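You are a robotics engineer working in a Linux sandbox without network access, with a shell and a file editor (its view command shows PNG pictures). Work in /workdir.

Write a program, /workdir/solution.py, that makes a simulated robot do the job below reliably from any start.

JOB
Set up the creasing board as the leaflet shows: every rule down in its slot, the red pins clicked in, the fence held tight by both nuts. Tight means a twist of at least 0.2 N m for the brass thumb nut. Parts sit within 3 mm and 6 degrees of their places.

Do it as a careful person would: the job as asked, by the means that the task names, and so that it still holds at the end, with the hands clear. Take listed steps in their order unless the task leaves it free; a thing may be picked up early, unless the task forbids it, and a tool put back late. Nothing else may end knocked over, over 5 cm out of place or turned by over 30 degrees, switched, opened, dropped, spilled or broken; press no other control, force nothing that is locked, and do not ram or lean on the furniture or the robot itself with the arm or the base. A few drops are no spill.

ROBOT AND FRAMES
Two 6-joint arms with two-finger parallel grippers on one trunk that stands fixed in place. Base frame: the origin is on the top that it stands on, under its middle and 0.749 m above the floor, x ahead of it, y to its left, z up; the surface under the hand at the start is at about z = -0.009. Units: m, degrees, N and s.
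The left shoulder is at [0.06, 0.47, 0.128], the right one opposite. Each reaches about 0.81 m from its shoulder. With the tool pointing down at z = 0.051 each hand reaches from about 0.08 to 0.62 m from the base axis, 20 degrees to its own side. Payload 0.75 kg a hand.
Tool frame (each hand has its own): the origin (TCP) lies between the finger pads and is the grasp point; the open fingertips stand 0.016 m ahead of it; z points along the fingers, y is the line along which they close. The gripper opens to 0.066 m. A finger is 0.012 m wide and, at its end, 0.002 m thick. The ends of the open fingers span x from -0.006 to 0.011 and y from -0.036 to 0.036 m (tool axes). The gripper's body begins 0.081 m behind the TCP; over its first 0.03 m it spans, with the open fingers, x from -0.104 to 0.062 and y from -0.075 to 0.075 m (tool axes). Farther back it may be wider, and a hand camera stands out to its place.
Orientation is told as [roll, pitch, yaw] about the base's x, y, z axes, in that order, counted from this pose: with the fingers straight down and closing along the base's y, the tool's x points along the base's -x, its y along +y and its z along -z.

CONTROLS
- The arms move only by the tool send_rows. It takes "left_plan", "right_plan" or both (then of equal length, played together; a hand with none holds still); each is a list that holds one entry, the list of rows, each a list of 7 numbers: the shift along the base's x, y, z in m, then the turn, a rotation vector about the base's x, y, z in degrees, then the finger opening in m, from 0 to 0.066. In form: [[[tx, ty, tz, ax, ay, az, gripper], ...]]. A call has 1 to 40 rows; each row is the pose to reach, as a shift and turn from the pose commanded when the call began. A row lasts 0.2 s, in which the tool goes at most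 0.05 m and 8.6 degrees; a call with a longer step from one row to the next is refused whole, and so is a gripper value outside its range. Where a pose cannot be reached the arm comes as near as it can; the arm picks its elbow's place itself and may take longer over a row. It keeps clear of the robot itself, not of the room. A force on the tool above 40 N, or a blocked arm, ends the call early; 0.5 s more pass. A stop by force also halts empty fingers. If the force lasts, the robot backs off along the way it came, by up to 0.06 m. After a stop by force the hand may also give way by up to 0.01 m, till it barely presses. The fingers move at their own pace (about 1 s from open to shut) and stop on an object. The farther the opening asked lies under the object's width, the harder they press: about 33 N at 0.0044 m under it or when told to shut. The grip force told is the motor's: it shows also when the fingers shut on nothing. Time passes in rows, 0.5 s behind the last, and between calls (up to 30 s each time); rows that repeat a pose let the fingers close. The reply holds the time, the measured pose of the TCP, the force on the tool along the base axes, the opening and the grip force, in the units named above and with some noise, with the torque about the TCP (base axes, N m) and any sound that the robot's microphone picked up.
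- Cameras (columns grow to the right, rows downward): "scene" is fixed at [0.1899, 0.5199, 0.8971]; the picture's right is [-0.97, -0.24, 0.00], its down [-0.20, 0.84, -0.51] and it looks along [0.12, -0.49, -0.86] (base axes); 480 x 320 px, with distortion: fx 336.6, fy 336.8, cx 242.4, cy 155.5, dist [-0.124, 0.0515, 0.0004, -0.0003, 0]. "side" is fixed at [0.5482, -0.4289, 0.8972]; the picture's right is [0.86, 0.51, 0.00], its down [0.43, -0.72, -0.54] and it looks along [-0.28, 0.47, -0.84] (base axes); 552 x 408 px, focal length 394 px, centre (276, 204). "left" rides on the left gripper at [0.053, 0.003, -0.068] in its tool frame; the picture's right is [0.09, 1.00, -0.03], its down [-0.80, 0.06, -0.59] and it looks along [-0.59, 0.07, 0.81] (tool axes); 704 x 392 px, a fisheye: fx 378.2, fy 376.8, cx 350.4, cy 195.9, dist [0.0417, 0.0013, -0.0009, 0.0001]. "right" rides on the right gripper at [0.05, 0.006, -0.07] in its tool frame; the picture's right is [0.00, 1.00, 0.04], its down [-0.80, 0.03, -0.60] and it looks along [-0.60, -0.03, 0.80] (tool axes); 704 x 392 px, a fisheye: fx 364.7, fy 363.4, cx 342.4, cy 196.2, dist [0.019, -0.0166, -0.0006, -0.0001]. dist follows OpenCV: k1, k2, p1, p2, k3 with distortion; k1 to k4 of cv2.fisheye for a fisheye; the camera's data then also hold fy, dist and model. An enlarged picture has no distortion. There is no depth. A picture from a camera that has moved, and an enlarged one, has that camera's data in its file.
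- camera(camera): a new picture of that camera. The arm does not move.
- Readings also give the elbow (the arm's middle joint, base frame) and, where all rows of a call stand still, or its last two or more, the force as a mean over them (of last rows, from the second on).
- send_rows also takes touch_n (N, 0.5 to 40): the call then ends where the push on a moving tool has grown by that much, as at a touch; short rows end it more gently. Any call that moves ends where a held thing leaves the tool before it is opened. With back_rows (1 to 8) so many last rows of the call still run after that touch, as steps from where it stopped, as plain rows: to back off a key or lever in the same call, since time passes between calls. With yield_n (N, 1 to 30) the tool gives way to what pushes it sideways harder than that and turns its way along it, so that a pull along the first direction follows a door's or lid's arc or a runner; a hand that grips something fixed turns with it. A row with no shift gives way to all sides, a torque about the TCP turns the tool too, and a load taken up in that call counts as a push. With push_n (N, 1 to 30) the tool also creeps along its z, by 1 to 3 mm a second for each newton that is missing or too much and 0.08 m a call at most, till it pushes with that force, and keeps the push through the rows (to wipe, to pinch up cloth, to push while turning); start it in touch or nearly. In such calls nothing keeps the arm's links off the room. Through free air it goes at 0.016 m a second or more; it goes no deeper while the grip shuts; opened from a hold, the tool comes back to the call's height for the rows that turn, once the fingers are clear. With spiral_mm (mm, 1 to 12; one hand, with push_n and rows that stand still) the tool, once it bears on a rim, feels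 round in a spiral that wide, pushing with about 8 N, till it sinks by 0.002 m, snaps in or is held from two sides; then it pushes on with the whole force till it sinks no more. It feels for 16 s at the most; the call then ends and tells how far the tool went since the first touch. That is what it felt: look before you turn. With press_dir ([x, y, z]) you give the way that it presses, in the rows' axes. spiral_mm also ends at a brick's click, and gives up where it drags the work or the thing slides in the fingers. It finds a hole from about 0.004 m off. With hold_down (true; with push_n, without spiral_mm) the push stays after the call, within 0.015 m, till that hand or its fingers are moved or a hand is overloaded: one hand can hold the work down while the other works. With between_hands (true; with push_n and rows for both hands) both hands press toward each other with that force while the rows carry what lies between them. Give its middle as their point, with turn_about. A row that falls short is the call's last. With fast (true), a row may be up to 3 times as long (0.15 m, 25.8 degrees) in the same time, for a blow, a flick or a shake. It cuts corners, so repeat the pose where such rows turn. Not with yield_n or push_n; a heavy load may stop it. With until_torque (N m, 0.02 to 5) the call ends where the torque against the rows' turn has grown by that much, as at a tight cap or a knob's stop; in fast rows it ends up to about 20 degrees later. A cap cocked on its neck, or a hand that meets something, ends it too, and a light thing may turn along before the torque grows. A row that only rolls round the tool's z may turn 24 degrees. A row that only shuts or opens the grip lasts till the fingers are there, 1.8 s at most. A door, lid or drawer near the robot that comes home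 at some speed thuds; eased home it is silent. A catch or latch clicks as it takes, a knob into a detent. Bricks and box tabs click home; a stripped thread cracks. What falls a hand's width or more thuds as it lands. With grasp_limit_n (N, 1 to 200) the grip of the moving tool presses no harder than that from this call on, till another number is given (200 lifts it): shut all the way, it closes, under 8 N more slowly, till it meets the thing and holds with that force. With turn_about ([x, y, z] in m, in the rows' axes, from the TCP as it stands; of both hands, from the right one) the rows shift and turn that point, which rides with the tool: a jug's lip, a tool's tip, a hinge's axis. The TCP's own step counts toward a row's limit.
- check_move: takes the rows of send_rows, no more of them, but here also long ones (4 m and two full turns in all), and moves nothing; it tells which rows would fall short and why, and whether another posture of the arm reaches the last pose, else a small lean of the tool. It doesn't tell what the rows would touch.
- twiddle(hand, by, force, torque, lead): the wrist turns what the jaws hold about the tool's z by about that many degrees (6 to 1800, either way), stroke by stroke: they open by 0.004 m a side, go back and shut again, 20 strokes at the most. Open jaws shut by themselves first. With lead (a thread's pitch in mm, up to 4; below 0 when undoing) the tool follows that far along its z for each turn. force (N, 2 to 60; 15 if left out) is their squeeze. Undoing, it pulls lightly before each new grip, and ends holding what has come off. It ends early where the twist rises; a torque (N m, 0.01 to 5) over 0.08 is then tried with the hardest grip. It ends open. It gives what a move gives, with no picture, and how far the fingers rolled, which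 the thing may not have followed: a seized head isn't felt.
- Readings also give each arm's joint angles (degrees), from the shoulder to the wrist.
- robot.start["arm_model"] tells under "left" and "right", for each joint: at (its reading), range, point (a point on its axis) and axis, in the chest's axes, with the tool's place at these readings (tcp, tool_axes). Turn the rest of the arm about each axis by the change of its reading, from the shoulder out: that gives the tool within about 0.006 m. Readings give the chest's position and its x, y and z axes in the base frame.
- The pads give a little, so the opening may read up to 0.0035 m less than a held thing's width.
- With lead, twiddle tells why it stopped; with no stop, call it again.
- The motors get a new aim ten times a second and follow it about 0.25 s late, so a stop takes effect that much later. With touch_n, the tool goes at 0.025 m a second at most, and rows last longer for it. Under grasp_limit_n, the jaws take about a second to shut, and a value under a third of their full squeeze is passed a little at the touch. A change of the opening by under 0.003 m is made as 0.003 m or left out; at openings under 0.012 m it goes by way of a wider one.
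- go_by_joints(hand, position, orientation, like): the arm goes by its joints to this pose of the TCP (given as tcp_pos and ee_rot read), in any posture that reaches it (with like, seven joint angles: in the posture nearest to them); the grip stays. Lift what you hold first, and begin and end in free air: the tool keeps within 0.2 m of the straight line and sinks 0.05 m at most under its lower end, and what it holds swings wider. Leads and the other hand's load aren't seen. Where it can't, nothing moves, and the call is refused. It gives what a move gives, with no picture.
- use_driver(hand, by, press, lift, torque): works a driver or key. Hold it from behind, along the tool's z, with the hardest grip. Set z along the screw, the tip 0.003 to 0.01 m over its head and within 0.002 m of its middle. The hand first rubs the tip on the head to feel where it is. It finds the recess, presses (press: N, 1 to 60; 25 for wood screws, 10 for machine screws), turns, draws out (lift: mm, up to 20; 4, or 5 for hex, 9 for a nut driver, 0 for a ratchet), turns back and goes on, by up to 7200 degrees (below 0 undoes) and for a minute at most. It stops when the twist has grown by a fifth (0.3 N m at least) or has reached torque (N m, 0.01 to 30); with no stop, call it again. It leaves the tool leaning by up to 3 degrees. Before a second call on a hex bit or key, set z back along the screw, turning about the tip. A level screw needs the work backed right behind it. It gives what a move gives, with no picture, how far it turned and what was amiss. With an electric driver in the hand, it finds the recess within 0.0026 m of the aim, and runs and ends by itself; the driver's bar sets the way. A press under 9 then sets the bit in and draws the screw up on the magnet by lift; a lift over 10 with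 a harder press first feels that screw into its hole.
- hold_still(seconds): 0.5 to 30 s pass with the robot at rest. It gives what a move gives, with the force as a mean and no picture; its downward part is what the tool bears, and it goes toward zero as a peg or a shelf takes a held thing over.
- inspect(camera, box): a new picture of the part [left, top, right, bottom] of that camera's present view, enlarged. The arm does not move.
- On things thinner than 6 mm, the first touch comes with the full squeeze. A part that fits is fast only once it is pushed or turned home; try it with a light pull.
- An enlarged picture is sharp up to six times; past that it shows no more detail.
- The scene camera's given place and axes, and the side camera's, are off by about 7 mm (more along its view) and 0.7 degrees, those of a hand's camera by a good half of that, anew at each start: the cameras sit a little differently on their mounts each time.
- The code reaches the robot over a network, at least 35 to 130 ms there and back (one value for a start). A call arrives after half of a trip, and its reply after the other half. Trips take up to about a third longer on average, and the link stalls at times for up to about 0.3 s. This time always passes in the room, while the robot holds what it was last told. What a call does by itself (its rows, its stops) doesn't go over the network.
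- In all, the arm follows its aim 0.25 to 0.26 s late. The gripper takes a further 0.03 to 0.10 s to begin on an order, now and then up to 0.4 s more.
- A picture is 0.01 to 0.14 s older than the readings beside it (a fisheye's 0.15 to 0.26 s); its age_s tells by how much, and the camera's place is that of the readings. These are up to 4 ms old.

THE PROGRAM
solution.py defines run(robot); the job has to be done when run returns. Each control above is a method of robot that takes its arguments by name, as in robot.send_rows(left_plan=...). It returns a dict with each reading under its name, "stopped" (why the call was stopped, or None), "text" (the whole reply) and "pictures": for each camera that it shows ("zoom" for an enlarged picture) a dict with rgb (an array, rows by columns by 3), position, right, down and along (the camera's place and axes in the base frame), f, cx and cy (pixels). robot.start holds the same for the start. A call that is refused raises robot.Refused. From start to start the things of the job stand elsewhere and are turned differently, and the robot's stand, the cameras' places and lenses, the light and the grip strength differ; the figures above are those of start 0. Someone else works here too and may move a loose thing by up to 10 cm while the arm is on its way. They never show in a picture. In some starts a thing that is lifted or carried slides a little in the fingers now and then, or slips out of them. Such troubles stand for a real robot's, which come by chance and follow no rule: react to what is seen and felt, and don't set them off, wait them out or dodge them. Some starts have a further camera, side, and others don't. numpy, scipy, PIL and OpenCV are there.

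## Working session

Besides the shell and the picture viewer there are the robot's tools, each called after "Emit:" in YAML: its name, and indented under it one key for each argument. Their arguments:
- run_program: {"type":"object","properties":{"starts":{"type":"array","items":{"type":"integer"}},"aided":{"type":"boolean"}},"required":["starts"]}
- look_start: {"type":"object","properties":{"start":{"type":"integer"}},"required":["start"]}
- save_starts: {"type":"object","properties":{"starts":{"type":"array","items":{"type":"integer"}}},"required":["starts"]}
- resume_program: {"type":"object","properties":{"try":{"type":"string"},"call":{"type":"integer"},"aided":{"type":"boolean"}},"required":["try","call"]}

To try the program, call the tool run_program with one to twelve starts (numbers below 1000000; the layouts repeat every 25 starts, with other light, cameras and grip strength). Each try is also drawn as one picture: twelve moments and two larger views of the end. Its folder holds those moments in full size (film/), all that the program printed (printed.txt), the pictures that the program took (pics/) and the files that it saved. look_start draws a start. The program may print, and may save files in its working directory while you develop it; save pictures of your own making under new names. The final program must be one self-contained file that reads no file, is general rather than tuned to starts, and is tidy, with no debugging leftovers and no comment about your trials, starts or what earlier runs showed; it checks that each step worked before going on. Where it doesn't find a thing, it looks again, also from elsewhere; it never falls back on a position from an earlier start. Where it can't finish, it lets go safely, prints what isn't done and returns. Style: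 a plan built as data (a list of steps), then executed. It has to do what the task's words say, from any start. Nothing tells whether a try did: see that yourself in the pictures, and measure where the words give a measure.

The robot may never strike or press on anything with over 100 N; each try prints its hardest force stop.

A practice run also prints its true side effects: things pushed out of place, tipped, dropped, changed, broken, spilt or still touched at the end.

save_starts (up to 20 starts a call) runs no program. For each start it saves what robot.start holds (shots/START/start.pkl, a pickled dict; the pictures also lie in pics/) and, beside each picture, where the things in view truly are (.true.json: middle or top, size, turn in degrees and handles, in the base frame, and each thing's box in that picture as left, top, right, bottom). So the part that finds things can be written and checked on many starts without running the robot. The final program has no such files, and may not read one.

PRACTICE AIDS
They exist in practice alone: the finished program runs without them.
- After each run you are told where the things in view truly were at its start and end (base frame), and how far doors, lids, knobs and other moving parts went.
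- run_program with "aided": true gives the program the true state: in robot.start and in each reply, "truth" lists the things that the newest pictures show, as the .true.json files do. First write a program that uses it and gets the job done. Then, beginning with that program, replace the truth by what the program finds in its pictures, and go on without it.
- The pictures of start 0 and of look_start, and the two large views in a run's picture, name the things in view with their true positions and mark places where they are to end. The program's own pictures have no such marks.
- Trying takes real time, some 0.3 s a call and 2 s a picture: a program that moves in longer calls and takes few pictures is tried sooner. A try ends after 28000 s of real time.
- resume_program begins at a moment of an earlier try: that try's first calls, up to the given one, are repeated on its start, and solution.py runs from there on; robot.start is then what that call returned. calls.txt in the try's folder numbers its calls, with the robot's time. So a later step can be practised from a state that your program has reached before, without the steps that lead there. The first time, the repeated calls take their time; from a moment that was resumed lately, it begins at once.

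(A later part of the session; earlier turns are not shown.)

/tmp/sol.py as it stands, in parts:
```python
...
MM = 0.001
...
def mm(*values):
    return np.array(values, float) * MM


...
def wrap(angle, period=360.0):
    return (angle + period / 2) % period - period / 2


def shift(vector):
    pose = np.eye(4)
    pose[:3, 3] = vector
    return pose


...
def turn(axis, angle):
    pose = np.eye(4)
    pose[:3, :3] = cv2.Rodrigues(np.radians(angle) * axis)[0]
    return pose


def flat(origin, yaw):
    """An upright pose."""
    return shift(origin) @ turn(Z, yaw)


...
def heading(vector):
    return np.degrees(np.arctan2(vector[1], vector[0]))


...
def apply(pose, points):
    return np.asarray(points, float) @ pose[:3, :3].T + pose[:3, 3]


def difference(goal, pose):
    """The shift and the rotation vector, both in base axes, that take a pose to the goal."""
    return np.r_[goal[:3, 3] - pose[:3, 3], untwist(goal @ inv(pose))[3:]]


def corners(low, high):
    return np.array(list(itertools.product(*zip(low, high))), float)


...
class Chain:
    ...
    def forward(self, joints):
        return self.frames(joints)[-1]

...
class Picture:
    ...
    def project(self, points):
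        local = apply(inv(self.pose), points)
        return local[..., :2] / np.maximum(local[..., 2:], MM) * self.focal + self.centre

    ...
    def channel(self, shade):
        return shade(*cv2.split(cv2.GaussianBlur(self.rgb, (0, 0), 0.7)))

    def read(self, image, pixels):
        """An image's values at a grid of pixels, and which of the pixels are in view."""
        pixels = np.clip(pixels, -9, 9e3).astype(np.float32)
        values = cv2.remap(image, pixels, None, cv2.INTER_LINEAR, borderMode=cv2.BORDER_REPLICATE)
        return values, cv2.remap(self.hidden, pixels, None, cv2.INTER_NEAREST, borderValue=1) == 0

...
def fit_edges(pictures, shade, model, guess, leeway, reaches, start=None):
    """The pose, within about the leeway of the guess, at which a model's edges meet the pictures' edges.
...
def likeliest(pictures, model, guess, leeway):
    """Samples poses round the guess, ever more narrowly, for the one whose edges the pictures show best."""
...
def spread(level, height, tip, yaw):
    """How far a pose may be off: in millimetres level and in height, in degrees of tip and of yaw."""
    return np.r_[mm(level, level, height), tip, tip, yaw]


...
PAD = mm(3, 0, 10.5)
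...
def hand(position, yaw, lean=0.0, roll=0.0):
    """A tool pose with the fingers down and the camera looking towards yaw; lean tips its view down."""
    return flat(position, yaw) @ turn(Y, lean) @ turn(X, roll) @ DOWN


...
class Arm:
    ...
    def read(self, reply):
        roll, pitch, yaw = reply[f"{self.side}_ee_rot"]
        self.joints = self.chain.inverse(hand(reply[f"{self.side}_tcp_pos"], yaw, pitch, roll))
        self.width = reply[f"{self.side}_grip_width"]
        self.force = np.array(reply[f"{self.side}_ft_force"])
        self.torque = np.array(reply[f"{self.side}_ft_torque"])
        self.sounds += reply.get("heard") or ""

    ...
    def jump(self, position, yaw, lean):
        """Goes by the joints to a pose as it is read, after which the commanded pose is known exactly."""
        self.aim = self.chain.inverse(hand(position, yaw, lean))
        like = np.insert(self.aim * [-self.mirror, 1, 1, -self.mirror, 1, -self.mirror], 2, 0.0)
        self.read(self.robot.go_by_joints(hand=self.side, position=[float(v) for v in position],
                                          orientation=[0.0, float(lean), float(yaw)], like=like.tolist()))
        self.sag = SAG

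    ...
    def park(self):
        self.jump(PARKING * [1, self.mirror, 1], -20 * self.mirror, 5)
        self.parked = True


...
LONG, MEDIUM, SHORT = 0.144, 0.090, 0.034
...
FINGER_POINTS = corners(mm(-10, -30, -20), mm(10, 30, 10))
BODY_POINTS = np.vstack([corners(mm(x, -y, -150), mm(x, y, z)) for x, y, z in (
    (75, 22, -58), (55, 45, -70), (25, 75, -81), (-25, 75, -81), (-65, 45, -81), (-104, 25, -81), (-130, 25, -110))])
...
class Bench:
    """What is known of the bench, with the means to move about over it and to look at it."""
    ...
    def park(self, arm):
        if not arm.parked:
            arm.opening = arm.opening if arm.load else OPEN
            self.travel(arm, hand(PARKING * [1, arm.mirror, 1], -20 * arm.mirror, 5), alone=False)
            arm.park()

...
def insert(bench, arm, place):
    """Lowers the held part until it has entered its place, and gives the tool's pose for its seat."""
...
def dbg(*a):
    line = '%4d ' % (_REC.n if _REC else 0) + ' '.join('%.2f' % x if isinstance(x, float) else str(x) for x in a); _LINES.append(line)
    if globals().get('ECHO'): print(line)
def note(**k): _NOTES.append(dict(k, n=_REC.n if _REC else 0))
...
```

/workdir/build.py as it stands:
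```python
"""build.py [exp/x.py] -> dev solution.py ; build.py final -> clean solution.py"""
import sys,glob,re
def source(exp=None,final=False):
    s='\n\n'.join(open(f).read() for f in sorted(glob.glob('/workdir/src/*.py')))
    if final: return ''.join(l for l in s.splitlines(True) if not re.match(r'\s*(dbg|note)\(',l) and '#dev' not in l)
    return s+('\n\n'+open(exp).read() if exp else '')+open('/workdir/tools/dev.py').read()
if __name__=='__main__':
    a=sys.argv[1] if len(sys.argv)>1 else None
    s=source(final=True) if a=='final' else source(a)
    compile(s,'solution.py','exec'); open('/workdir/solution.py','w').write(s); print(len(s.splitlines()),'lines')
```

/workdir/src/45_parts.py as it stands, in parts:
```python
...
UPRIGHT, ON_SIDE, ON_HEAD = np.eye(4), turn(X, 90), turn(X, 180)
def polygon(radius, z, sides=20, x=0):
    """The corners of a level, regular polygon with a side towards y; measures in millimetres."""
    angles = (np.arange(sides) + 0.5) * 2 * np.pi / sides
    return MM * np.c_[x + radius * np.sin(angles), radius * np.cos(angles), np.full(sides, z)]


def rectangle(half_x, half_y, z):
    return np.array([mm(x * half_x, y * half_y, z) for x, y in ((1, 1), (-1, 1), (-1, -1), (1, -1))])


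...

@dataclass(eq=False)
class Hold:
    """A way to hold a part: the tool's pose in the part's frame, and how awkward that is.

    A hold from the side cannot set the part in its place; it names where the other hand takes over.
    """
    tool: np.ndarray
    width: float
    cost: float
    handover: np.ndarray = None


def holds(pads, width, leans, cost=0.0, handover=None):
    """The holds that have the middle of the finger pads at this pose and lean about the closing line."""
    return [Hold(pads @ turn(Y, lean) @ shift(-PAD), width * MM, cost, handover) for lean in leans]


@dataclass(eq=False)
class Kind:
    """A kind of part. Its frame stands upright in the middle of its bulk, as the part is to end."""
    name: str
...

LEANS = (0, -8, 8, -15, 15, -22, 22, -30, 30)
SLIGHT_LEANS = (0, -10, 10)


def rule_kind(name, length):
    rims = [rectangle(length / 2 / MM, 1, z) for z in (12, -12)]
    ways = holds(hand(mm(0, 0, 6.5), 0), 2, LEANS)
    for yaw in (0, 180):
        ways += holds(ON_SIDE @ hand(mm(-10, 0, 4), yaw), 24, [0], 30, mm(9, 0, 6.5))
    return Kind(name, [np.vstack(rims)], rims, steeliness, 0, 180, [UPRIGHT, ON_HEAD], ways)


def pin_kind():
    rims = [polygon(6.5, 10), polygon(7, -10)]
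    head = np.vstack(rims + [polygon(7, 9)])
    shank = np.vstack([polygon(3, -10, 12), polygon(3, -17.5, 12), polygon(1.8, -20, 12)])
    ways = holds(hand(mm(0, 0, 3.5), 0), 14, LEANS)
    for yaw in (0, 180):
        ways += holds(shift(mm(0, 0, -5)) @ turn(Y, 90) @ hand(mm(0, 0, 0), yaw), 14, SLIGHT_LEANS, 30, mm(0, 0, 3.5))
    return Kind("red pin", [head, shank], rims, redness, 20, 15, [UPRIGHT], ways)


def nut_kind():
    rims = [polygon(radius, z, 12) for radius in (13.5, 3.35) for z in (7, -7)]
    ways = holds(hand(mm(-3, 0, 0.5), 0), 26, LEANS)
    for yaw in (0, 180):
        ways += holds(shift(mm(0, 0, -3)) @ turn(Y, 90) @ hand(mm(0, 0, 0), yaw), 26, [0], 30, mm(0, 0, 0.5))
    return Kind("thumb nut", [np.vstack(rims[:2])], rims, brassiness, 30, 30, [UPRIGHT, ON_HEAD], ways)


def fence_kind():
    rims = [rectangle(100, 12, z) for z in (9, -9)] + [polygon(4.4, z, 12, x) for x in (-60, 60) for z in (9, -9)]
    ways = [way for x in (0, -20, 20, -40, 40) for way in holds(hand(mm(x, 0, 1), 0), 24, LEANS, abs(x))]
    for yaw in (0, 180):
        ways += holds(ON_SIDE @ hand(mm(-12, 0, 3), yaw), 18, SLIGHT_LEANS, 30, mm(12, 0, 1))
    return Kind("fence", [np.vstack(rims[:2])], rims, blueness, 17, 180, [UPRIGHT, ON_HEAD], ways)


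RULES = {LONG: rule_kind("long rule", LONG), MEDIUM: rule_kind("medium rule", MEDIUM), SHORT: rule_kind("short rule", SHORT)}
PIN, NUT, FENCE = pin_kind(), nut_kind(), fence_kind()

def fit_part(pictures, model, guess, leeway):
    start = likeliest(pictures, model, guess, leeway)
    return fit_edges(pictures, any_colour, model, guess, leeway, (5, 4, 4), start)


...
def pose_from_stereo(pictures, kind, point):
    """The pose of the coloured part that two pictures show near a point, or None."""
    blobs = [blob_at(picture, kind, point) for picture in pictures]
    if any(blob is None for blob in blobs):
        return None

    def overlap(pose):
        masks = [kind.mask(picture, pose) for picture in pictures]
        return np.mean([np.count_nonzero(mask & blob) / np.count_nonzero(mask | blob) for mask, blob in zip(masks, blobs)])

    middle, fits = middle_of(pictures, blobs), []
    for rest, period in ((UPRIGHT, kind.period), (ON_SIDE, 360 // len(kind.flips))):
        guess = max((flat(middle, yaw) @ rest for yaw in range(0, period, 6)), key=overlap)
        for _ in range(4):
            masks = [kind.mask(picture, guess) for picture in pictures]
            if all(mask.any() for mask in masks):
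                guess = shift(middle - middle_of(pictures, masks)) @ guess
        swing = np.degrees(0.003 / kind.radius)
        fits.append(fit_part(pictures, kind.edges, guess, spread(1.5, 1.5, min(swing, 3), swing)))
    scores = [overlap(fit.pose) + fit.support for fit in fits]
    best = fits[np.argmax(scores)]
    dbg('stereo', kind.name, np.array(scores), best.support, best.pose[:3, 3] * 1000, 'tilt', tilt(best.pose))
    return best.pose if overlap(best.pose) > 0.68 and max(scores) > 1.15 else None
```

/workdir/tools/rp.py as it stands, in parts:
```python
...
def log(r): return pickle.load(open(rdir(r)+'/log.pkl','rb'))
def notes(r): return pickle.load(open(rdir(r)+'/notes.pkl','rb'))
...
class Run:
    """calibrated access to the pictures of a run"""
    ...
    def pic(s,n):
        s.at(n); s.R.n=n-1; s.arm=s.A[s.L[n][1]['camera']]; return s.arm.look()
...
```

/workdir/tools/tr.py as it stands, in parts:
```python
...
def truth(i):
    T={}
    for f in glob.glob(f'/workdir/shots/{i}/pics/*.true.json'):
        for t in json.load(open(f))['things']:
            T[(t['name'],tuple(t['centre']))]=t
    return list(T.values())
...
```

```bash
cd /workdir && cat tools/tr.py; cat > /tmp/a.py <<'E'
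import sys; sys.path.insert(0,'/workdir/tools')
from rp import *
from tr import truth
for i in range(25):
    T=truth(i); T=T.values() if isinstance(T,dict) else T
    T=[x for t in T for x in (t if isinstance(t,list) else [t])]
    if i in(2,14): T=[t for l in log(f'020_start{i}')[:70] for t in l[2].get('truth',[])]
    o=sorted({(round(1000*norm(np.array(t['centre'][:2])-[.06,.47])),round(wrap(t['yaw']-heading(np.array(t['centre'][:2])-[.06,.47]),180)),round(heading(np.array(t['centre'][:2])-[.06,.47])),t['name'][:1]) for t in T if 'creasing rule' in t['name']})
    r=sorted({(round(1000*norm(np.array(t['centre'][:2])-[.06,-.47])),t['name'][:3]) for t in T if any(w in t['name'] for w in('thumb','side pin','fence'))})
    print(i,o[:2],o[-1:],r[:1],r[-1:])
E
python3 /tmp/a.py
```

```text
import json,glob
def truth(i):
    T={}
    for f in glob.glob(f'/workdir/shots/{i}/pics/*.true.json'):
        for t in json.load(open(f))['things']:
            T[(t['name'],tuple(t['centre']))]=t
    return list(T.values())
if __name__=='__main__':
  for i in range(25):
    print('---',i)
    T=truth(i)
    s=''
    for t in sorted(T,key=lambda t:t['name']):
        if 'creasing rule' in t['name']: continue
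        s+=f"{t['name'].split()[-2][:5]}{t['name'].split()[-1]} {t['centre']} y{t['yaw']:.0f} t{t['tilt']}; "
    print(s)
    print([ (t['name'][0],t['size'][0],t['tilt']) for t in T if 'creasing rule' in t['name']], [t['size'] for t in T if t['name'] in('creasing board','slotted rule holder')])
0 [(226, -55, -38, 's'), (245, -63, -30, 's')] [(364, -62, -31, 'l')] [(273, 'bra')] [(450, 'red')]
1 [(204, -59, -34, 's'), (225, -68, -25, 's')] [(343, -65, -28, 'l')] [(233, 'bra')] [(495, 'red')]
2 [(194, -85, -26, 's'), (217, -63, -48, 's')] [(334, -80, -31, 'l')] [(327, 'bra')] [(515, 'red')]
3 [(195, -61, -36, 's'), (218, -70, -27, 's')] [(335, -66, -31, 'l')] [(295, 'bra')] [(449, 'red')]
4 [(247, -69, -8, 's'), (273, -75, -2, 's')] [(388, -70, -7, 'l')] [(332, 'blu')] [(533, 'red')]
5 [(324, 88, -26, 's'), (337, 74, -12, 's')] [(462, 84, -22, 'l')] [(268, 'bra')] [(581, 'blu')]
6 [(282, -71, -10, 's'), (310, -77, -4, 's')] [(424, -72, -9, 'l')] [(251, 'bra')] [(501, 'red')]
7 [(171, -85, -8, 's'), (194, -61, -32, 's')] [(310, -80, -13, 'l')] [(320, 'bra')] [(557, 'red')]
8 [(194, -80, -8, 's'), (222, -59, -29, 's')] [(335, -77, -11, 'l')] [(348, 'bra')] [(505, 'blu')]
9 [(167, -77, -7, 's'), (199, -85, 1, 's')] [(309, -75, -9, 'l')] [(310, 'bra')] [(534, 'red')]
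10 [(173, -72, -32, 's'), (201, -81, -23, 's')] [(315, -73, -31, 'l')] [(311, 'bra')] [(468, 'red')]
11 [(240, -72, -16, 's'), (268, -78, -10, 's')] [(382, -73, -15, 'l')] [(281, 'bra')] [(488, 'red')]
12 [(160, -71, -24, 's'), (188, -80, -15, 's')] [(302, -72, -23, 'l')] [(255, 'bra')] [(467, 'blu')]
13 [(186, -73, -2, 's'), (215, -81, 6, 's')] [(328, -73, -2, 'l')] [(266, 'bra')] [(584, 'red')]
14 [(157, -65, -36, 's'), (182, -76, -26, 's')] [(298, -69, -32, 'l')] [(168, 'bra')] [(360, 'red')]
15 [(286, 90, -12, 's'), (297, -75, -27, 's')] [(424, -85, -17, 'l')] [(252, 'blu')] [(539, 'red')]
16 [(271, -66, -5, 's'), (295, -72, 1, 's')] [(411, -69, -2, 'l')] [(366, 'bra')] [(494, 'blu')]
17 [(236, 88, -14, 's'), (252, 69, 5, 's')] [(375, 82, -8, 'l')] [(304, 'bra')] [(536, 'red')]
18 [(203, -82, -13, 's'), (229, -62, -33, 's')] [(344, -78, -17, 'l')] [(251, 'bra')] [(540, 'red')]
19 [(159, 80, -3, 's'), (165, -72, -31, 's')] [(292, -88, -15, 'l')] [(347, 'bra')] [(543, 'blu')]
20 [(181, -30, -24, 's'), (185, -18, -36, 's')] [(304, -24, -30, 's')] [(304, 'bra')] [(488, 'red')]
21 [(143, -59, -36, 's'), (166, -72, -23, 's')] [(282, -66, -29, 'l')] [(206, 'bra')] [(473, 'blu')]
22 [(196, -42, -28, 's'), (208, -53, -17, 's')] [(326, -55, -15, 'l')] [(314, 'bra')] [(461, 'red')]
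23 [(188, 79, -5, 's'), (217, 58, 16, 's')] [(329, 77, -3, 'l')] [(410, 'bra')] [(522, 'red')]
24 [(268, -75, -11, 's'), (296, -80, -5, 's')] [(409, -75, -11, 'l')] [(237, 'bra')] [(515, 'blu')]
```

```bash
cd /workdir && cat > exp/base.py <<'E'
def experiment(robot):
    bench=Bench(robot); arm=bench.arms[0]
    bench.arms[1].park(); s=arm.chain.shoulder
    arm.jump([s[0]+0.27,s[1]-0.08,0.16],-16,0); C=arm.chain.forward(arm.aim); rng=np.random.default_rng(1)
    for k in range(330):
        bearing,z,yaw,lean=rng.uniform([-60,0.01,-140,-32],[10,0.13,150,36])
        lo,hi=0.07,0.262; ts=[]
        for _ in range(6):
            r=(lo+hi)/2
            Ps=[flat(s*[1,1,0],bearing)@hand([rr,0,zz],yaw,lean) for rr,zz in ((0.32,0.14),(r,z))]
            t=robot.check_move(left_plan=[[[*difference(P,C).tolist(),0.03] for P in Ps]])['text']; ts.append((r,t))
            if "body" in t: lo=r
            else: hi=r
        note(probe=(bearing,z,yaw,lean,hi),ts=ts)
E
python3 build.py exp/base.py
```

```text
1629 lines
```

Emit:
run_program:
  starts: [14]
  aided: true

```text
start 14: the program ran to its end; ended at 217 s after 1982 calls; force stops 0; side effects: none; picture: runs/024_start14/film.png
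truly, at the start (base frame, m): 
truly, at the end (base frame, m): creasing board middle [0.303, 0.046, 0.015], turned -88.0 degrees; long creasing rule middle [0.313, 0.312, 0.012], turned 79.0 degrees; long creasing rule middle [0.279, 0.319, 0.012], turned 79.0 degrees; medium creasing rule middle [0.252, 0.355, 0.012], turned 79.0 degrees; medium creasing rule middle [0.207, 0.303, 0.012], turned 79.0 degrees; short creasing rule middle [0.234, 0.267, 0.012], turned 79.0 degrees; short creasing rule middle [0.224, 0.391, 0.012], turned -102.0 degrees; short creasing rule middle [0.187, 0.378, 0.012], turned 79.0 degrees; short creasing rule middle [0.172, 0.3, 0.012], turned 79.0 degrees; blue fence bar middle [0.107, -0.189, 0.002], turned 11.0 degrees; red side pin middle [0.335, -0.238, 0.0], turned -35.0 degrees; brass thumb nut middle [0.128, -0.316, 0.0], turned 53.0 degrees; red side pin middle [0.368, -0.324, 0.0], turned 128.0 degrees; brass thumb nut middle [0.151, -0.258, 0.0], turned -94.0 degrees; slotted rule holder middle [0.246, 0.326, 0.001], turned -101.0 degrees; pink layer cake middle [0.293, -0.441, 0.016], turned 79.0 degrees
```

```bash
cd /workdir && cat > /tmp/a.py <<'E'
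import sys; sys.path.insert(0,'/workdir/tools')
from rp import *
from scipy.optimize import least_squares
N=notes('024_start14')
D=np.array([n['probe'] for n in N if all('body' in t or 'every row' in t for r,t in n['ts'] if r>=n['probe'][4]-0.004) and n['probe'][4]>0.08])
print(len(D))
rs=np.arange(0.05,0.3,0.001)
def rmin(d,P,R,H,k=0):
    pts=apply(hand([0,0,d[1]],d[2],d[3]),P)
    rad=np.hypot(pts[:,0]+rs[:,None],pts[:,1])
    c=np.maximum(rad-R+k*pts[:,2],pts[:,2]-H).min(1)
    i=np.nonzero(c<0)[0]
    return rs[i[-1]] if len(i) else 0.05
def dense(rows): return np.vstack([[mm(x,s*y,z) for s in(-1,0,1)] for x,y,z in rows])
P0=np.vstack([BODY_POINTS,FINGER_POINTS])
for name,P in (('plain',P0),)+tuple((f'rail{w}',np.vstack([P0,corners(mm(-20,-w,-110),mm(20,w,-85))])) for w in(90,100,110)):
    best=[]
    for R in np.arange(0.05,0.12,0.005):
        for H in np.arange(0.11,0.22,0.01):
            e=np.array([rmin(d,P,R,H)-d[4] for d in D if d[1]<0.09])*1000
            best.append((np.sqrt((e**2).mean()),R,H,e.min(),e.max()))
    print(name,np.array(min(best))*[1,1000,1000,1,1])
for d in sorted(D[(D[:,1]<0.05)].tolist(),key=lambda d:abs(d[2])): print(np.round(np.array(d)*[1,1000,1,1,1000]).astype(int),end=' ')
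E
python3 /tmp/a.py
```

```text
323
plain [ 16.73  90.   170.   -30.    63.  ]
rail90 [ 15.96  85.   170.   -35.    54.  ]
rail100 [ 16.73  80.   170.   -40.    45.  ]
rail110 [ 18.73  75.   170.   -45.    39.  ]
[  6  38   0  19 124] [-14  15   0 -19 199] [ -7  44   1  35 127] [  7  35  -1  31 124] [-42  22  -2  11 124] [ -6  44  -3   7 124] [-46  46  -6  22 121] [-34  26  -8  35 121] [  0  19  10 -30 202] [-57  23  10 -15 184] [-24  25  12   5 133] [-34  12 -13 -29 211] [-42  23 -13  23 121] [  8  11 -14 -13 193] [-25  35 -14  27 133] [-32  35 -17  17 133] [-29  23  18  10 136] [-27  21  22 -11 178] [-57  38  22  -3 160] [-17  40 -24  32 142] [-23  47 -25  32 145] [-43  50  28  36 148] [ -1  17 -28   6 154] [  3  22 -31  -1 163] [-35  20 -33 -10 172] [ -7  29 -35  26 145] [-23  17  35 -15 175] [-49  22 -36 -17 178] [-49  22 -38  -8 166] [-12  36 -38  -6 175] [-44  30 -39 -26 187] [-19  19  40  19 145] [-30  43 -40  36 154] [ -4  50 -41 -24 181] [-39  42 -42   1 163] [-27  21  43  10 163] [-43  36 -44 -23 187] [ -9  26 -45  32 148] [-34  17  46 -29 205] [-10  36 -47   5 169] [-29  46 -47  -1 169] [-41  11  47  17 163] [  7  20 -49  17 157] [-30  43  49  32 151] [-40  48 -49   7 160] [-58  27 -54  -9 178] [-11  26  55  13 163] [-58  32  56   7 175] [-42  42 -56 -25 193] [ -4  42 -58  24 160] [-23  29 -60  -3 181] [-34  48  60 -20 187] [-10  48  61   5 160] [-55  20 -61   7 172] [-52  29  62  24 169] [-30  12 -62  -6 184] [-32  11 -64  -3 184] [ 10  39 -66 -27 187] [-54  48 -66  19 163] [ -2  45 -71  11 163] [-24  32 -71  16 175] [ -4  44 -74  20 163] [-59  20 -77  -4 178] [ -2  44 -78  11 163] [-22  13  79   5 178] [-13  28  79   8 175] [  0  48 -80   1 169] [ -7  29 -82 -13 172] [-37  37 -82   0 178] [-14  39  83 -18 175] [-43  14  83  33 181] [-57  31 -84   5 175] [-31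  14 -88 -12 178] [-26  49  88 -28 172] [-35  36 -89 -27 178] [-24  46 -89   1 172] [  1  26  90  14 172] [-37  48  90 -10 172] [-30  13 -91  19 190] [  0  37 -92  30 169] [ -3  38  92  12 172] [ -8  25  94  25 172] [-25  32  98  -9 175] [ -2  18  99 -21 172] [ -46   21 -100   31  184] [ -2  16 100  23 193] [-26  16 103  18 181] [ -17   41 -105  -30  166] [ -35   37 -107    6  181] [   1   34 -110   -5  169] [ -25   15 -110    4  184] [  6  12 111  33 205] [-49  13 111 -10 175] [-48  19 113  27 202] [  -2   17 -113   33  205] [ -17   15 -113  -18  169] [ -55   18 -114   25  196] [-46  42 116  31 193] [  -5   40 -118   33  190] [-36  39 118 -27 166] [-44  21 123  19 190] [ -58   14 -127   27  202] [   0   47 -129   20  181] [ -29   32 -129   20  187] [-25  19 131  33 211] [-39  14 134  19 196] [ -6  23 134  14 178] [-23  12 134 -22 157] [-17  13 135  12 187] [  -5   34 -135   11  175] [-53  44 137  13 169] [   3   13 -137  -10  166] [-23  28 140  -5 166] [-55  29 142  30 220] [-52  25 143  24 220] [-21  48 145  -6 154] [-45  27 145 -32 133] [-46  48 145   3 151] [-42  37 146  30 223] [  3  43 146  -5 154] [-59  46 150 -14 136] 
```

```bash
cd /workdir && cat > /tmp/a.py <<'E'
import sys; sys.path.insert(0,'/workdir/tools')
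from rp import *
from scipy.optimize import least_squares
N=notes('024_start14')
D=np.array([n['probe'] for n in N if all('body' in t or 'every row' in t for r,t in n['ts'] if r>=n['probe'][4]-0.004) and n['probe'][4]>0.08])
D=D[D[:,1]<0.075]
T=np.array([hand([d[4],0,d[1]],d[2],d[3]) for d in D])
def clear(p):
    R,k=p[:2]; Q=np.reshape(p[2:],(-1,3))*MM; Q=np.vstack([Q,Q*[1,-1,1]])
    pts=np.einsum('nij,kj->nki',T[:,:3,:3],Q)+T[:,None,:3,3]
    return (np.hypot(pts[...,0],pts[...,1])*1000-R+k*pts[...,2]*1000).min(1)
for p0 in ([90,0, 0,90,-90, 70,20,-80, -100,20,-90],[90,0, 0,90,-90, 70,20,-80, -100,20,-90, 0,20,0]):
    p0=np.array(p0,float)
    r=least_squares(lambda p:np.r_[clear(p),(p-p0)*0.05],p0,loss='soft_l1',f_scale=4); e=clear(r.x)
    print(r.x,e.std(),np.percentile(e,[0,2,10,90,98,100]))
    for i in np.argsort(-abs(e))[:6]: print(D[i]*[1,1000,1,1,1000],e[i])
E
python3 /tmp/a.py
```

```text
[ 166.38    0.33   -2.12   49.5   -89.86    2.55   32.    -36.53  -16.05  -56.1  -215.26] 6.833304222827371 [-17.95 -14.3   -7.     7.    15.66  36.44]
[-14.08  14.91  -0.36 -19.35 199.  ] 36.44234289490568
[  7.99  10.88 -13.71 -12.7  193.  ] 26.09037362690303
[-57.07  22.98  10.45 -14.83 184.  ] 21.519214181121164
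[-42.38  23.3  -13.49  22.88 121.  ] -17.951381314576654
[-34.27  11.92 -12.89 -28.79 211.  ] 17.87791028100247
[  2.63  60.73  30.96 -30.33 178.  ] -15.694288808820886
[ 148.9     0.31   -5.62   68.56 -101.05   21.15   48.13  -57.72  -84.73   24.47 -149.87    0.95   38.41  -12.19] 6.788259098065805 [-20.42 -12.9   -6.65   6.91  20.56  37.11]
[-14.08  14.91  -0.36 -19.35 199.  ] 37.113807398000894
[-34.27  11.92 -12.89 -28.79 211.  ] 26.707721326400783
[  7.99  10.88 -13.71 -12.7  193.  ] 24.723246895715185
[ -0.22  18.81  10.37 -30.19 202.  ] 20.979358964099795
[-46.35  47.94 145.4    3.35 151.  ] -20.41694100422113
[-57.07  22.98  10.45 -14.83 184.  ] 20.36529498880604
```

```bash
cd /workdir
python3 - <<'E'
import re
p='/workdir/src/45_parts.py'; s=open(p).read()
a=s.index('@dataclass(eq=False)\nclass Hold'); b=s.index('@dataclass(eq=False)\nclass Kind')
s=s[:a]+'''@dataclass(eq=False)
class Hold:
    """A way to hold a part: the tool's pose in the part's frame, and how awkward that is.

    Only a hold from above can set a part in its place. Any other lists its takes: the holds by which
    the other hand can take the part over.
    """
    tool: np.ndarray
    lean: float
    width: float
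    cost: float
    takes: tuple


def holds(pads, width, leans, cost=0.0, takes=()):
    """The holds that have the middle of the finger pads at this pose and lean about the closing line."""
    return [Hold(pads @ turn(Y, lean) @ shift(-PAD), lean, width * MM, cost, takes) for lean in leans]


'''+s[b:]
a=s.index('LEANS = (0, -8')
s=s[:a]+'''LEANS = (0, -8, 8, -15, 15, -22, 22, -30, 30)
SLIGHT_LEANS = (0, -10, 10)
HANDOVER_COST = 30


def bar_holds(width, height, top_grip, side_grip, offsets):
    """The holds of a bar that stands or lies on its side; the grips are the pads' heights over its middle."""
    takes = [take for yaw in (0, 180) for take in holds(hand(mm(10, 0, top_grip), yaw), width, LEANS)]
    ways = [way for x in offsets for way in holds(hand(mm(x, 0, top_grip), 0), width, LEANS, abs(x))]
    for yaw in (0, 180):
        ways += holds(ON_SIDE @ hand(mm(-10, 0, side_grip), yaw), height, [0], HANDOVER_COST, takes)
    return ways


def knob_holds(width, top_grip, side_grip, bottom_grip):
    """The holds of a round part that stands, lies or is upside down; the grips are places along its axis."""
    def from_above(yaw):
        return holds(turn(Z, yaw) @ hand(top_grip, 0), width, LEANS)

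    def from_side(yaw):
        return [way for roll in (0, 180) for way in holds(flat(side_grip, yaw) @ turn(Y, 90) @ hand(0 * X, roll), width, SLIGHT_LEANS,
                                                          HANDOVER_COST, from_above(yaw - 90) + from_above(yaw + 90))]

    from_below = holds(shift(bottom_grip), width, SLIGHT_LEANS, 2 * HANDOVER_COST, from_side(-90) + from_side(90))
    return from_above(0) + from_side(0) + from_below


def rule_kind(name, length):
    rims = [rectangle(length / 2 / MM, 1, z) for z in (12, -12)]
    return Kind(name, [np.vstack(rims)], rims, steeliness, 0, 180, [UPRIGHT, ON_HEAD], bar_holds(2, 24, 6.5, 4.5, [0]))


def pin_kind():
    rims = [polygon(6.5, 10), polygon(7, -10)]
    head = np.vstack(rims + [polygon(7, 9)])
    shank = np.vstack([polygon(3, -10, 12), polygon(3, -17.5, 12), polygon(1.8, -20, 12)])
    ways = knob_holds(14, mm(0, 0, 3.5), mm(0, 0, -5), mm(0, 0, -6))
    return Kind("red pin", [head, shank], rims, redness, 20, 15, [UPRIGHT], ways)


def nut_kind():
    disc, boss = [polygon(13.5, z, 12) for z in (7, -3)], [polygon(6.5, z) for z in (-3, -7)]
    rims = disc + boss[1:] + [polygon(3.35, z, 12) for z in (7, -7)]
    ways = knob_holds(26, mm(-3, 0, 1.5), mm(0, 0, 1), mm(0, 0, 1.5))
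    return Kind("thumb nut", [np.vstack(disc), np.vstack(boss)], rims, brassiness, 30, 30, [UPRIGHT], ways)


def fence_kind():
    rims = [rectangle(100, 12, z) for z in (9, -9)] + [polygon(4.4, z, 12, x) for x in (-60, 60) for z in (9, -9)]
    ways = bar_holds(24, 18, 1, 3, (0, -20, 20, -40, 40))
    return Kind("fence", [np.vstack(rims[:2])], rims, blueness, 17, 180, [UPRIGHT, ON_HEAD], ways)


'''+s[s.index('RULES = {LONG'):]
s=s.replace('''    start = likeliest(pictures, model, guess, leeway)
    return fit_edges(pictures, any_colour, model, guess, leeway, (5, 4, 4), start)
''','''    """Fits a part near a guess and, if that fits poorly, also farther from it."""
    def attempt(leeway):
        return fit_edges(pictures, any_colour, model, guess, leeway, (5, 4, 4), likeliest(pictures, model, guess, leeway))

    near = attempt(leeway)
    far = attempt(3.5 * leeway) if near.support < 0.7 else near
    return far if far.support > near.support + 0.1 else near
''')
s=s.replace('''    for rest, period in ((UPRIGHT, kind.period), (ON_SIDE, 360 // len(kind.flips))):
''','''    rests = [(UPRIGHT, kind.period), (ON_SIDE, 360 // len(kind.flips)), (ON_HEAD, kind.period)]
    for rest, period in rests[:4 - len(kind.flips)]:
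''')
s=s.replace('''        fits.append(fit_part(pictures, kind.edges, guess, spread(1.5, 1.5, min(swing, 3), swing)))
''','''        leeway = np.r_[MM + 0.04 * np.vstack(kind.solids).max(0), np.minimum(swing, [3, 3, 9])]
        fits.append(fit_part(pictures, kind.edges, guess, leeway))
''')
s+='''

def fit_crest(pictures, kind, pose):
    """The pose of the rule that stands, perhaps askew, in a slot, or None. Its top edge shows grey on the wood."""
    half = kind.rims[0][0, 0]
    images = [cv2.GaussianBlur(picture.channel(steeliness), (0, 0), 1.2) for picture in pictures]

    def greyness(x, y, low_end, high_end):
        z = kind.top + (low_end + high_end + (high_end - low_end) * x / half) / 2
        lines = np.stack(np.broadcast_arrays(x, y, z), -1).reshape(-1, len(x), 3)
        ridges = []
        for picture, image in zip(pictures, images):
            values, seen = zip(*(picture.read(image, picture.project(apply(pose, lines + mm(0, side, 0)))) for side in (0, -4, 4)))
            ridges.append((values[0] - np.maximum(values[1], values[2])) * np.all(seen, 0))
        return (np.min(ridges, 0) + 0.2 * np.mean(ridges, 0)).clip(0)

    heights = np.arange(-3, 15, 0.75) * MM
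    lines = np.array(list(itertools.product(np.arange(-3, 3.1, 0.4) * MM, heights, heights)))
    line = lines[greyness(np.linspace(-0.85, 0.85, 24) * half, *lines.T[..., None]).mean(1).argmax()]
    x = np.arange(-half - 0.005, half + 0.005, 0.0002)
    profile = greyness(x, *line)[0]
    level = np.percentile(profile[abs(x) < half], 35)
    slides = np.arange(-4, 4.01, 0.1) * MM
    covered = np.clip((half - abs(x - slides[:, None])) / 0.0015, -1, 1)
    slide = slides[(covered @ (profile.clip(0, level) - level / 2)).argmax()]
    ends = np.where(line[1:] > 0.004, line[1:] + MM, 0)
    dbg('crest', kind.name, level, slide * 1000, line * 1000) if level > 3 else 0  #dev
    if level < 8:
        return None
    return pose @ shift([slide, 0, kind.top + ends.mean()]) @ turn(Y, heading([2 * half, ends[0] - ends[1]])) @ shift(-kind.top * Z)
'''
open(p,'w').write(s)
E
cat > /tmp/a.py <<'E'
import sys; sys.path.insert(0,'/workdir/tools')
from rp import *
import rp; rp.ECHO=False
for s in (0,2,5,13,14,22):
    R=Run(f'020_start{s}'); out=[]; hold=[]
    for n in R.N:
        if 'rule' in n.get('examine',''):
            kind=[k for k in RULES.values() if k.name==n['examine']][0]
            ps=[R.pic(n['n']-2),R.pic(n['n'])]
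            fit_crest(ps,kind,n['pose']); l=rp._LINES[-1].replace('[','').replace(']','').split()
            on=abs(apply(inv(R.board),n['pose'][:3,3])[:2]).max()<.13
            v=list(map(float,l[4:]))
            (out if on else hold).append(f"{l[2][0]}{v[0]:.0f}x{v[1]:.1f}z{v[3]:.1f},{v[4]:.1f}")
    print(s,'holder',' '.join(hold)); print(s,'board ',' '.join(out))
E
python3 /tmp/a.py
```

```text
0 holder l30x0.3z-0.8,-2.2 l24x0.1z-1.5,-0.8 m27x0.3z-0.8,-1.5 m26x0.1z-1.5,-1.5 s29x0.3z-1.5,-1.5 s31x0.1z-1.5,-0.8 s32x0.1z-1.5,-1.5 s33x0.5z-1.5,-2.2
0 board  l22x0.1z-0.8,-1.5 l18x1.1z0.0,10.5 m22x0.5z-1.5,-1.5 m22x0.3z-0.8,-0.8 s23x-0.7z-0.8,0.0 s27x-0.5z-0.8,-1.5 s25x0.9z-1.5,-0.8 s22x0.5z-1.5,-0.8
2 holder l31x0.3z-1.5,-2.2 l29x0.5z-1.5,-2.2 m30x0.1z-0.8,0.0 m30x-0.5z-1.5,-0.8 s32x-0.3z-2.2,-2.2 s34x0.1z-0.8,-0.8 s34x0.1z-0.8,-0.8 s36x-0.5z0.0,0.0
2 board  l27x0.7z-1.5,-1.5 l24x-0.1z-1.5,0.0 m25x0.5z-0.8,-1.5 m29x0.3z-1.5,-2.2 s28x-0.7z-0.8,-0.8 s30x-0.9z-2.2,-3.0 s32x-0.5z-1.5,-1.5 s30x-0.5z-3.0,-1.5
5 holder l34x-0.5z-3.0,-2.2 l31x0.1z-0.8,-1.5 m33x0.1z-0.8,-1.5 m32x0.1z-0.8,-1.5 s36x-0.1z-0.8,-0.8 s37x0.1z-0.8,-0.8 s37x0.3z-1.5,-1.5 s38x-0.1z0.0,0.0
5 board  l25x-0.1z9.8,-1.5 l27x0.5z-0.8,-2.2 m26x-0.5z-1.5,-2.2 m22x0.9z-2.2,-2.2 s31x-0.1z0.0,0.0 s28x0.1z-2.2,-1.5 s26x0.1z-0.8,-0.8 s26x-0.1z0.0,-0.8
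13 holder l31x-0.1z-3.0,-2.2 l29x0.1z-2.2,-2.2 m31x0.1z-1.5,-2.2 m29x-0.3z-0.8,-1.5 s31x0.1z-0.8,-0.8 s37x-0.1z-0.8,-0.8 s40x-0.1z-1.5,-1.5 s33x-0.1z-0.8,-0.8
13 board  l21x0.9z-0.8,-0.8 l17x0.5z-0.8,-0.8 m20x0.1z-0.8,-0.8 m19x0.5z-0.8,-1.5 s23x-0.1z-1.5,-0.8 s28x0.3z0.0,0.0 s24x0.1z-1.5,-0.8 s24x-0.3z0.0,0.0
14 holder l34x0.1z-3.0,-3.0 l32x-0.1z0.0,-0.8 m34x0.1z-0.8,-1.5 m34x-0.1z-1.5,-1.5 s35x0.5z-1.5,-0.8 s37x0.1z-1.5,-2.2 s39x-0.1z-0.8,-0.8 s36x0.1z0.0,-0.8
14 board  l23x0.1z-0.8,-0.8 l22x-0.1z-2.2,-3.0 m25x0.7z-0.8,-0.8 m22x-0.3z0.0,0.0 s29x-0.7z-1.5,-0.8 s27x0.1z-2.2,-3.0 s25x0.3z0.0,-0.8
22 holder l30x-0.3z-1.5,-2.2 l28x0.1z-0.8,-1.5 m29x-0.3z-2.2,-0.8 m27x0.1z-1.5,-1.5 s29x-0.1z-0.8,-0.8 s33x-0.1z-0.8,-1.5 s35x0.3z-0.8,-1.5 s32x0.3z-0.8,-0.8
22 board  l17x0.1z-2.2,-1.5 l16x0.5z-1.5,-2.2 m23x0.1z-0.8,-1.5 m21x0.5z-1.5,-1.5 s24x-0.3z-0.8,-0.8 s26x0.5z0.0,0.0 s25x0.1z-1.5,-1.5 s24x0.1z-0.8,0.0
```

```bash
cd /workdir; ls; wc -l src/*.py
```

```text
build.py
exp
pics
runs
shots
solution.py
src
start0
tools
v
  143 src/10_geometry.py
  213 src/20_pictures.py
  202 src/30_arm.py
  105 src/40_board.py
  225 src/45_parts.py
  114 src/50_calibration.py
  251 src/60_bench.py
  314 src/70_handling.py
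   46 src/90_plan.py
 1613 total
```

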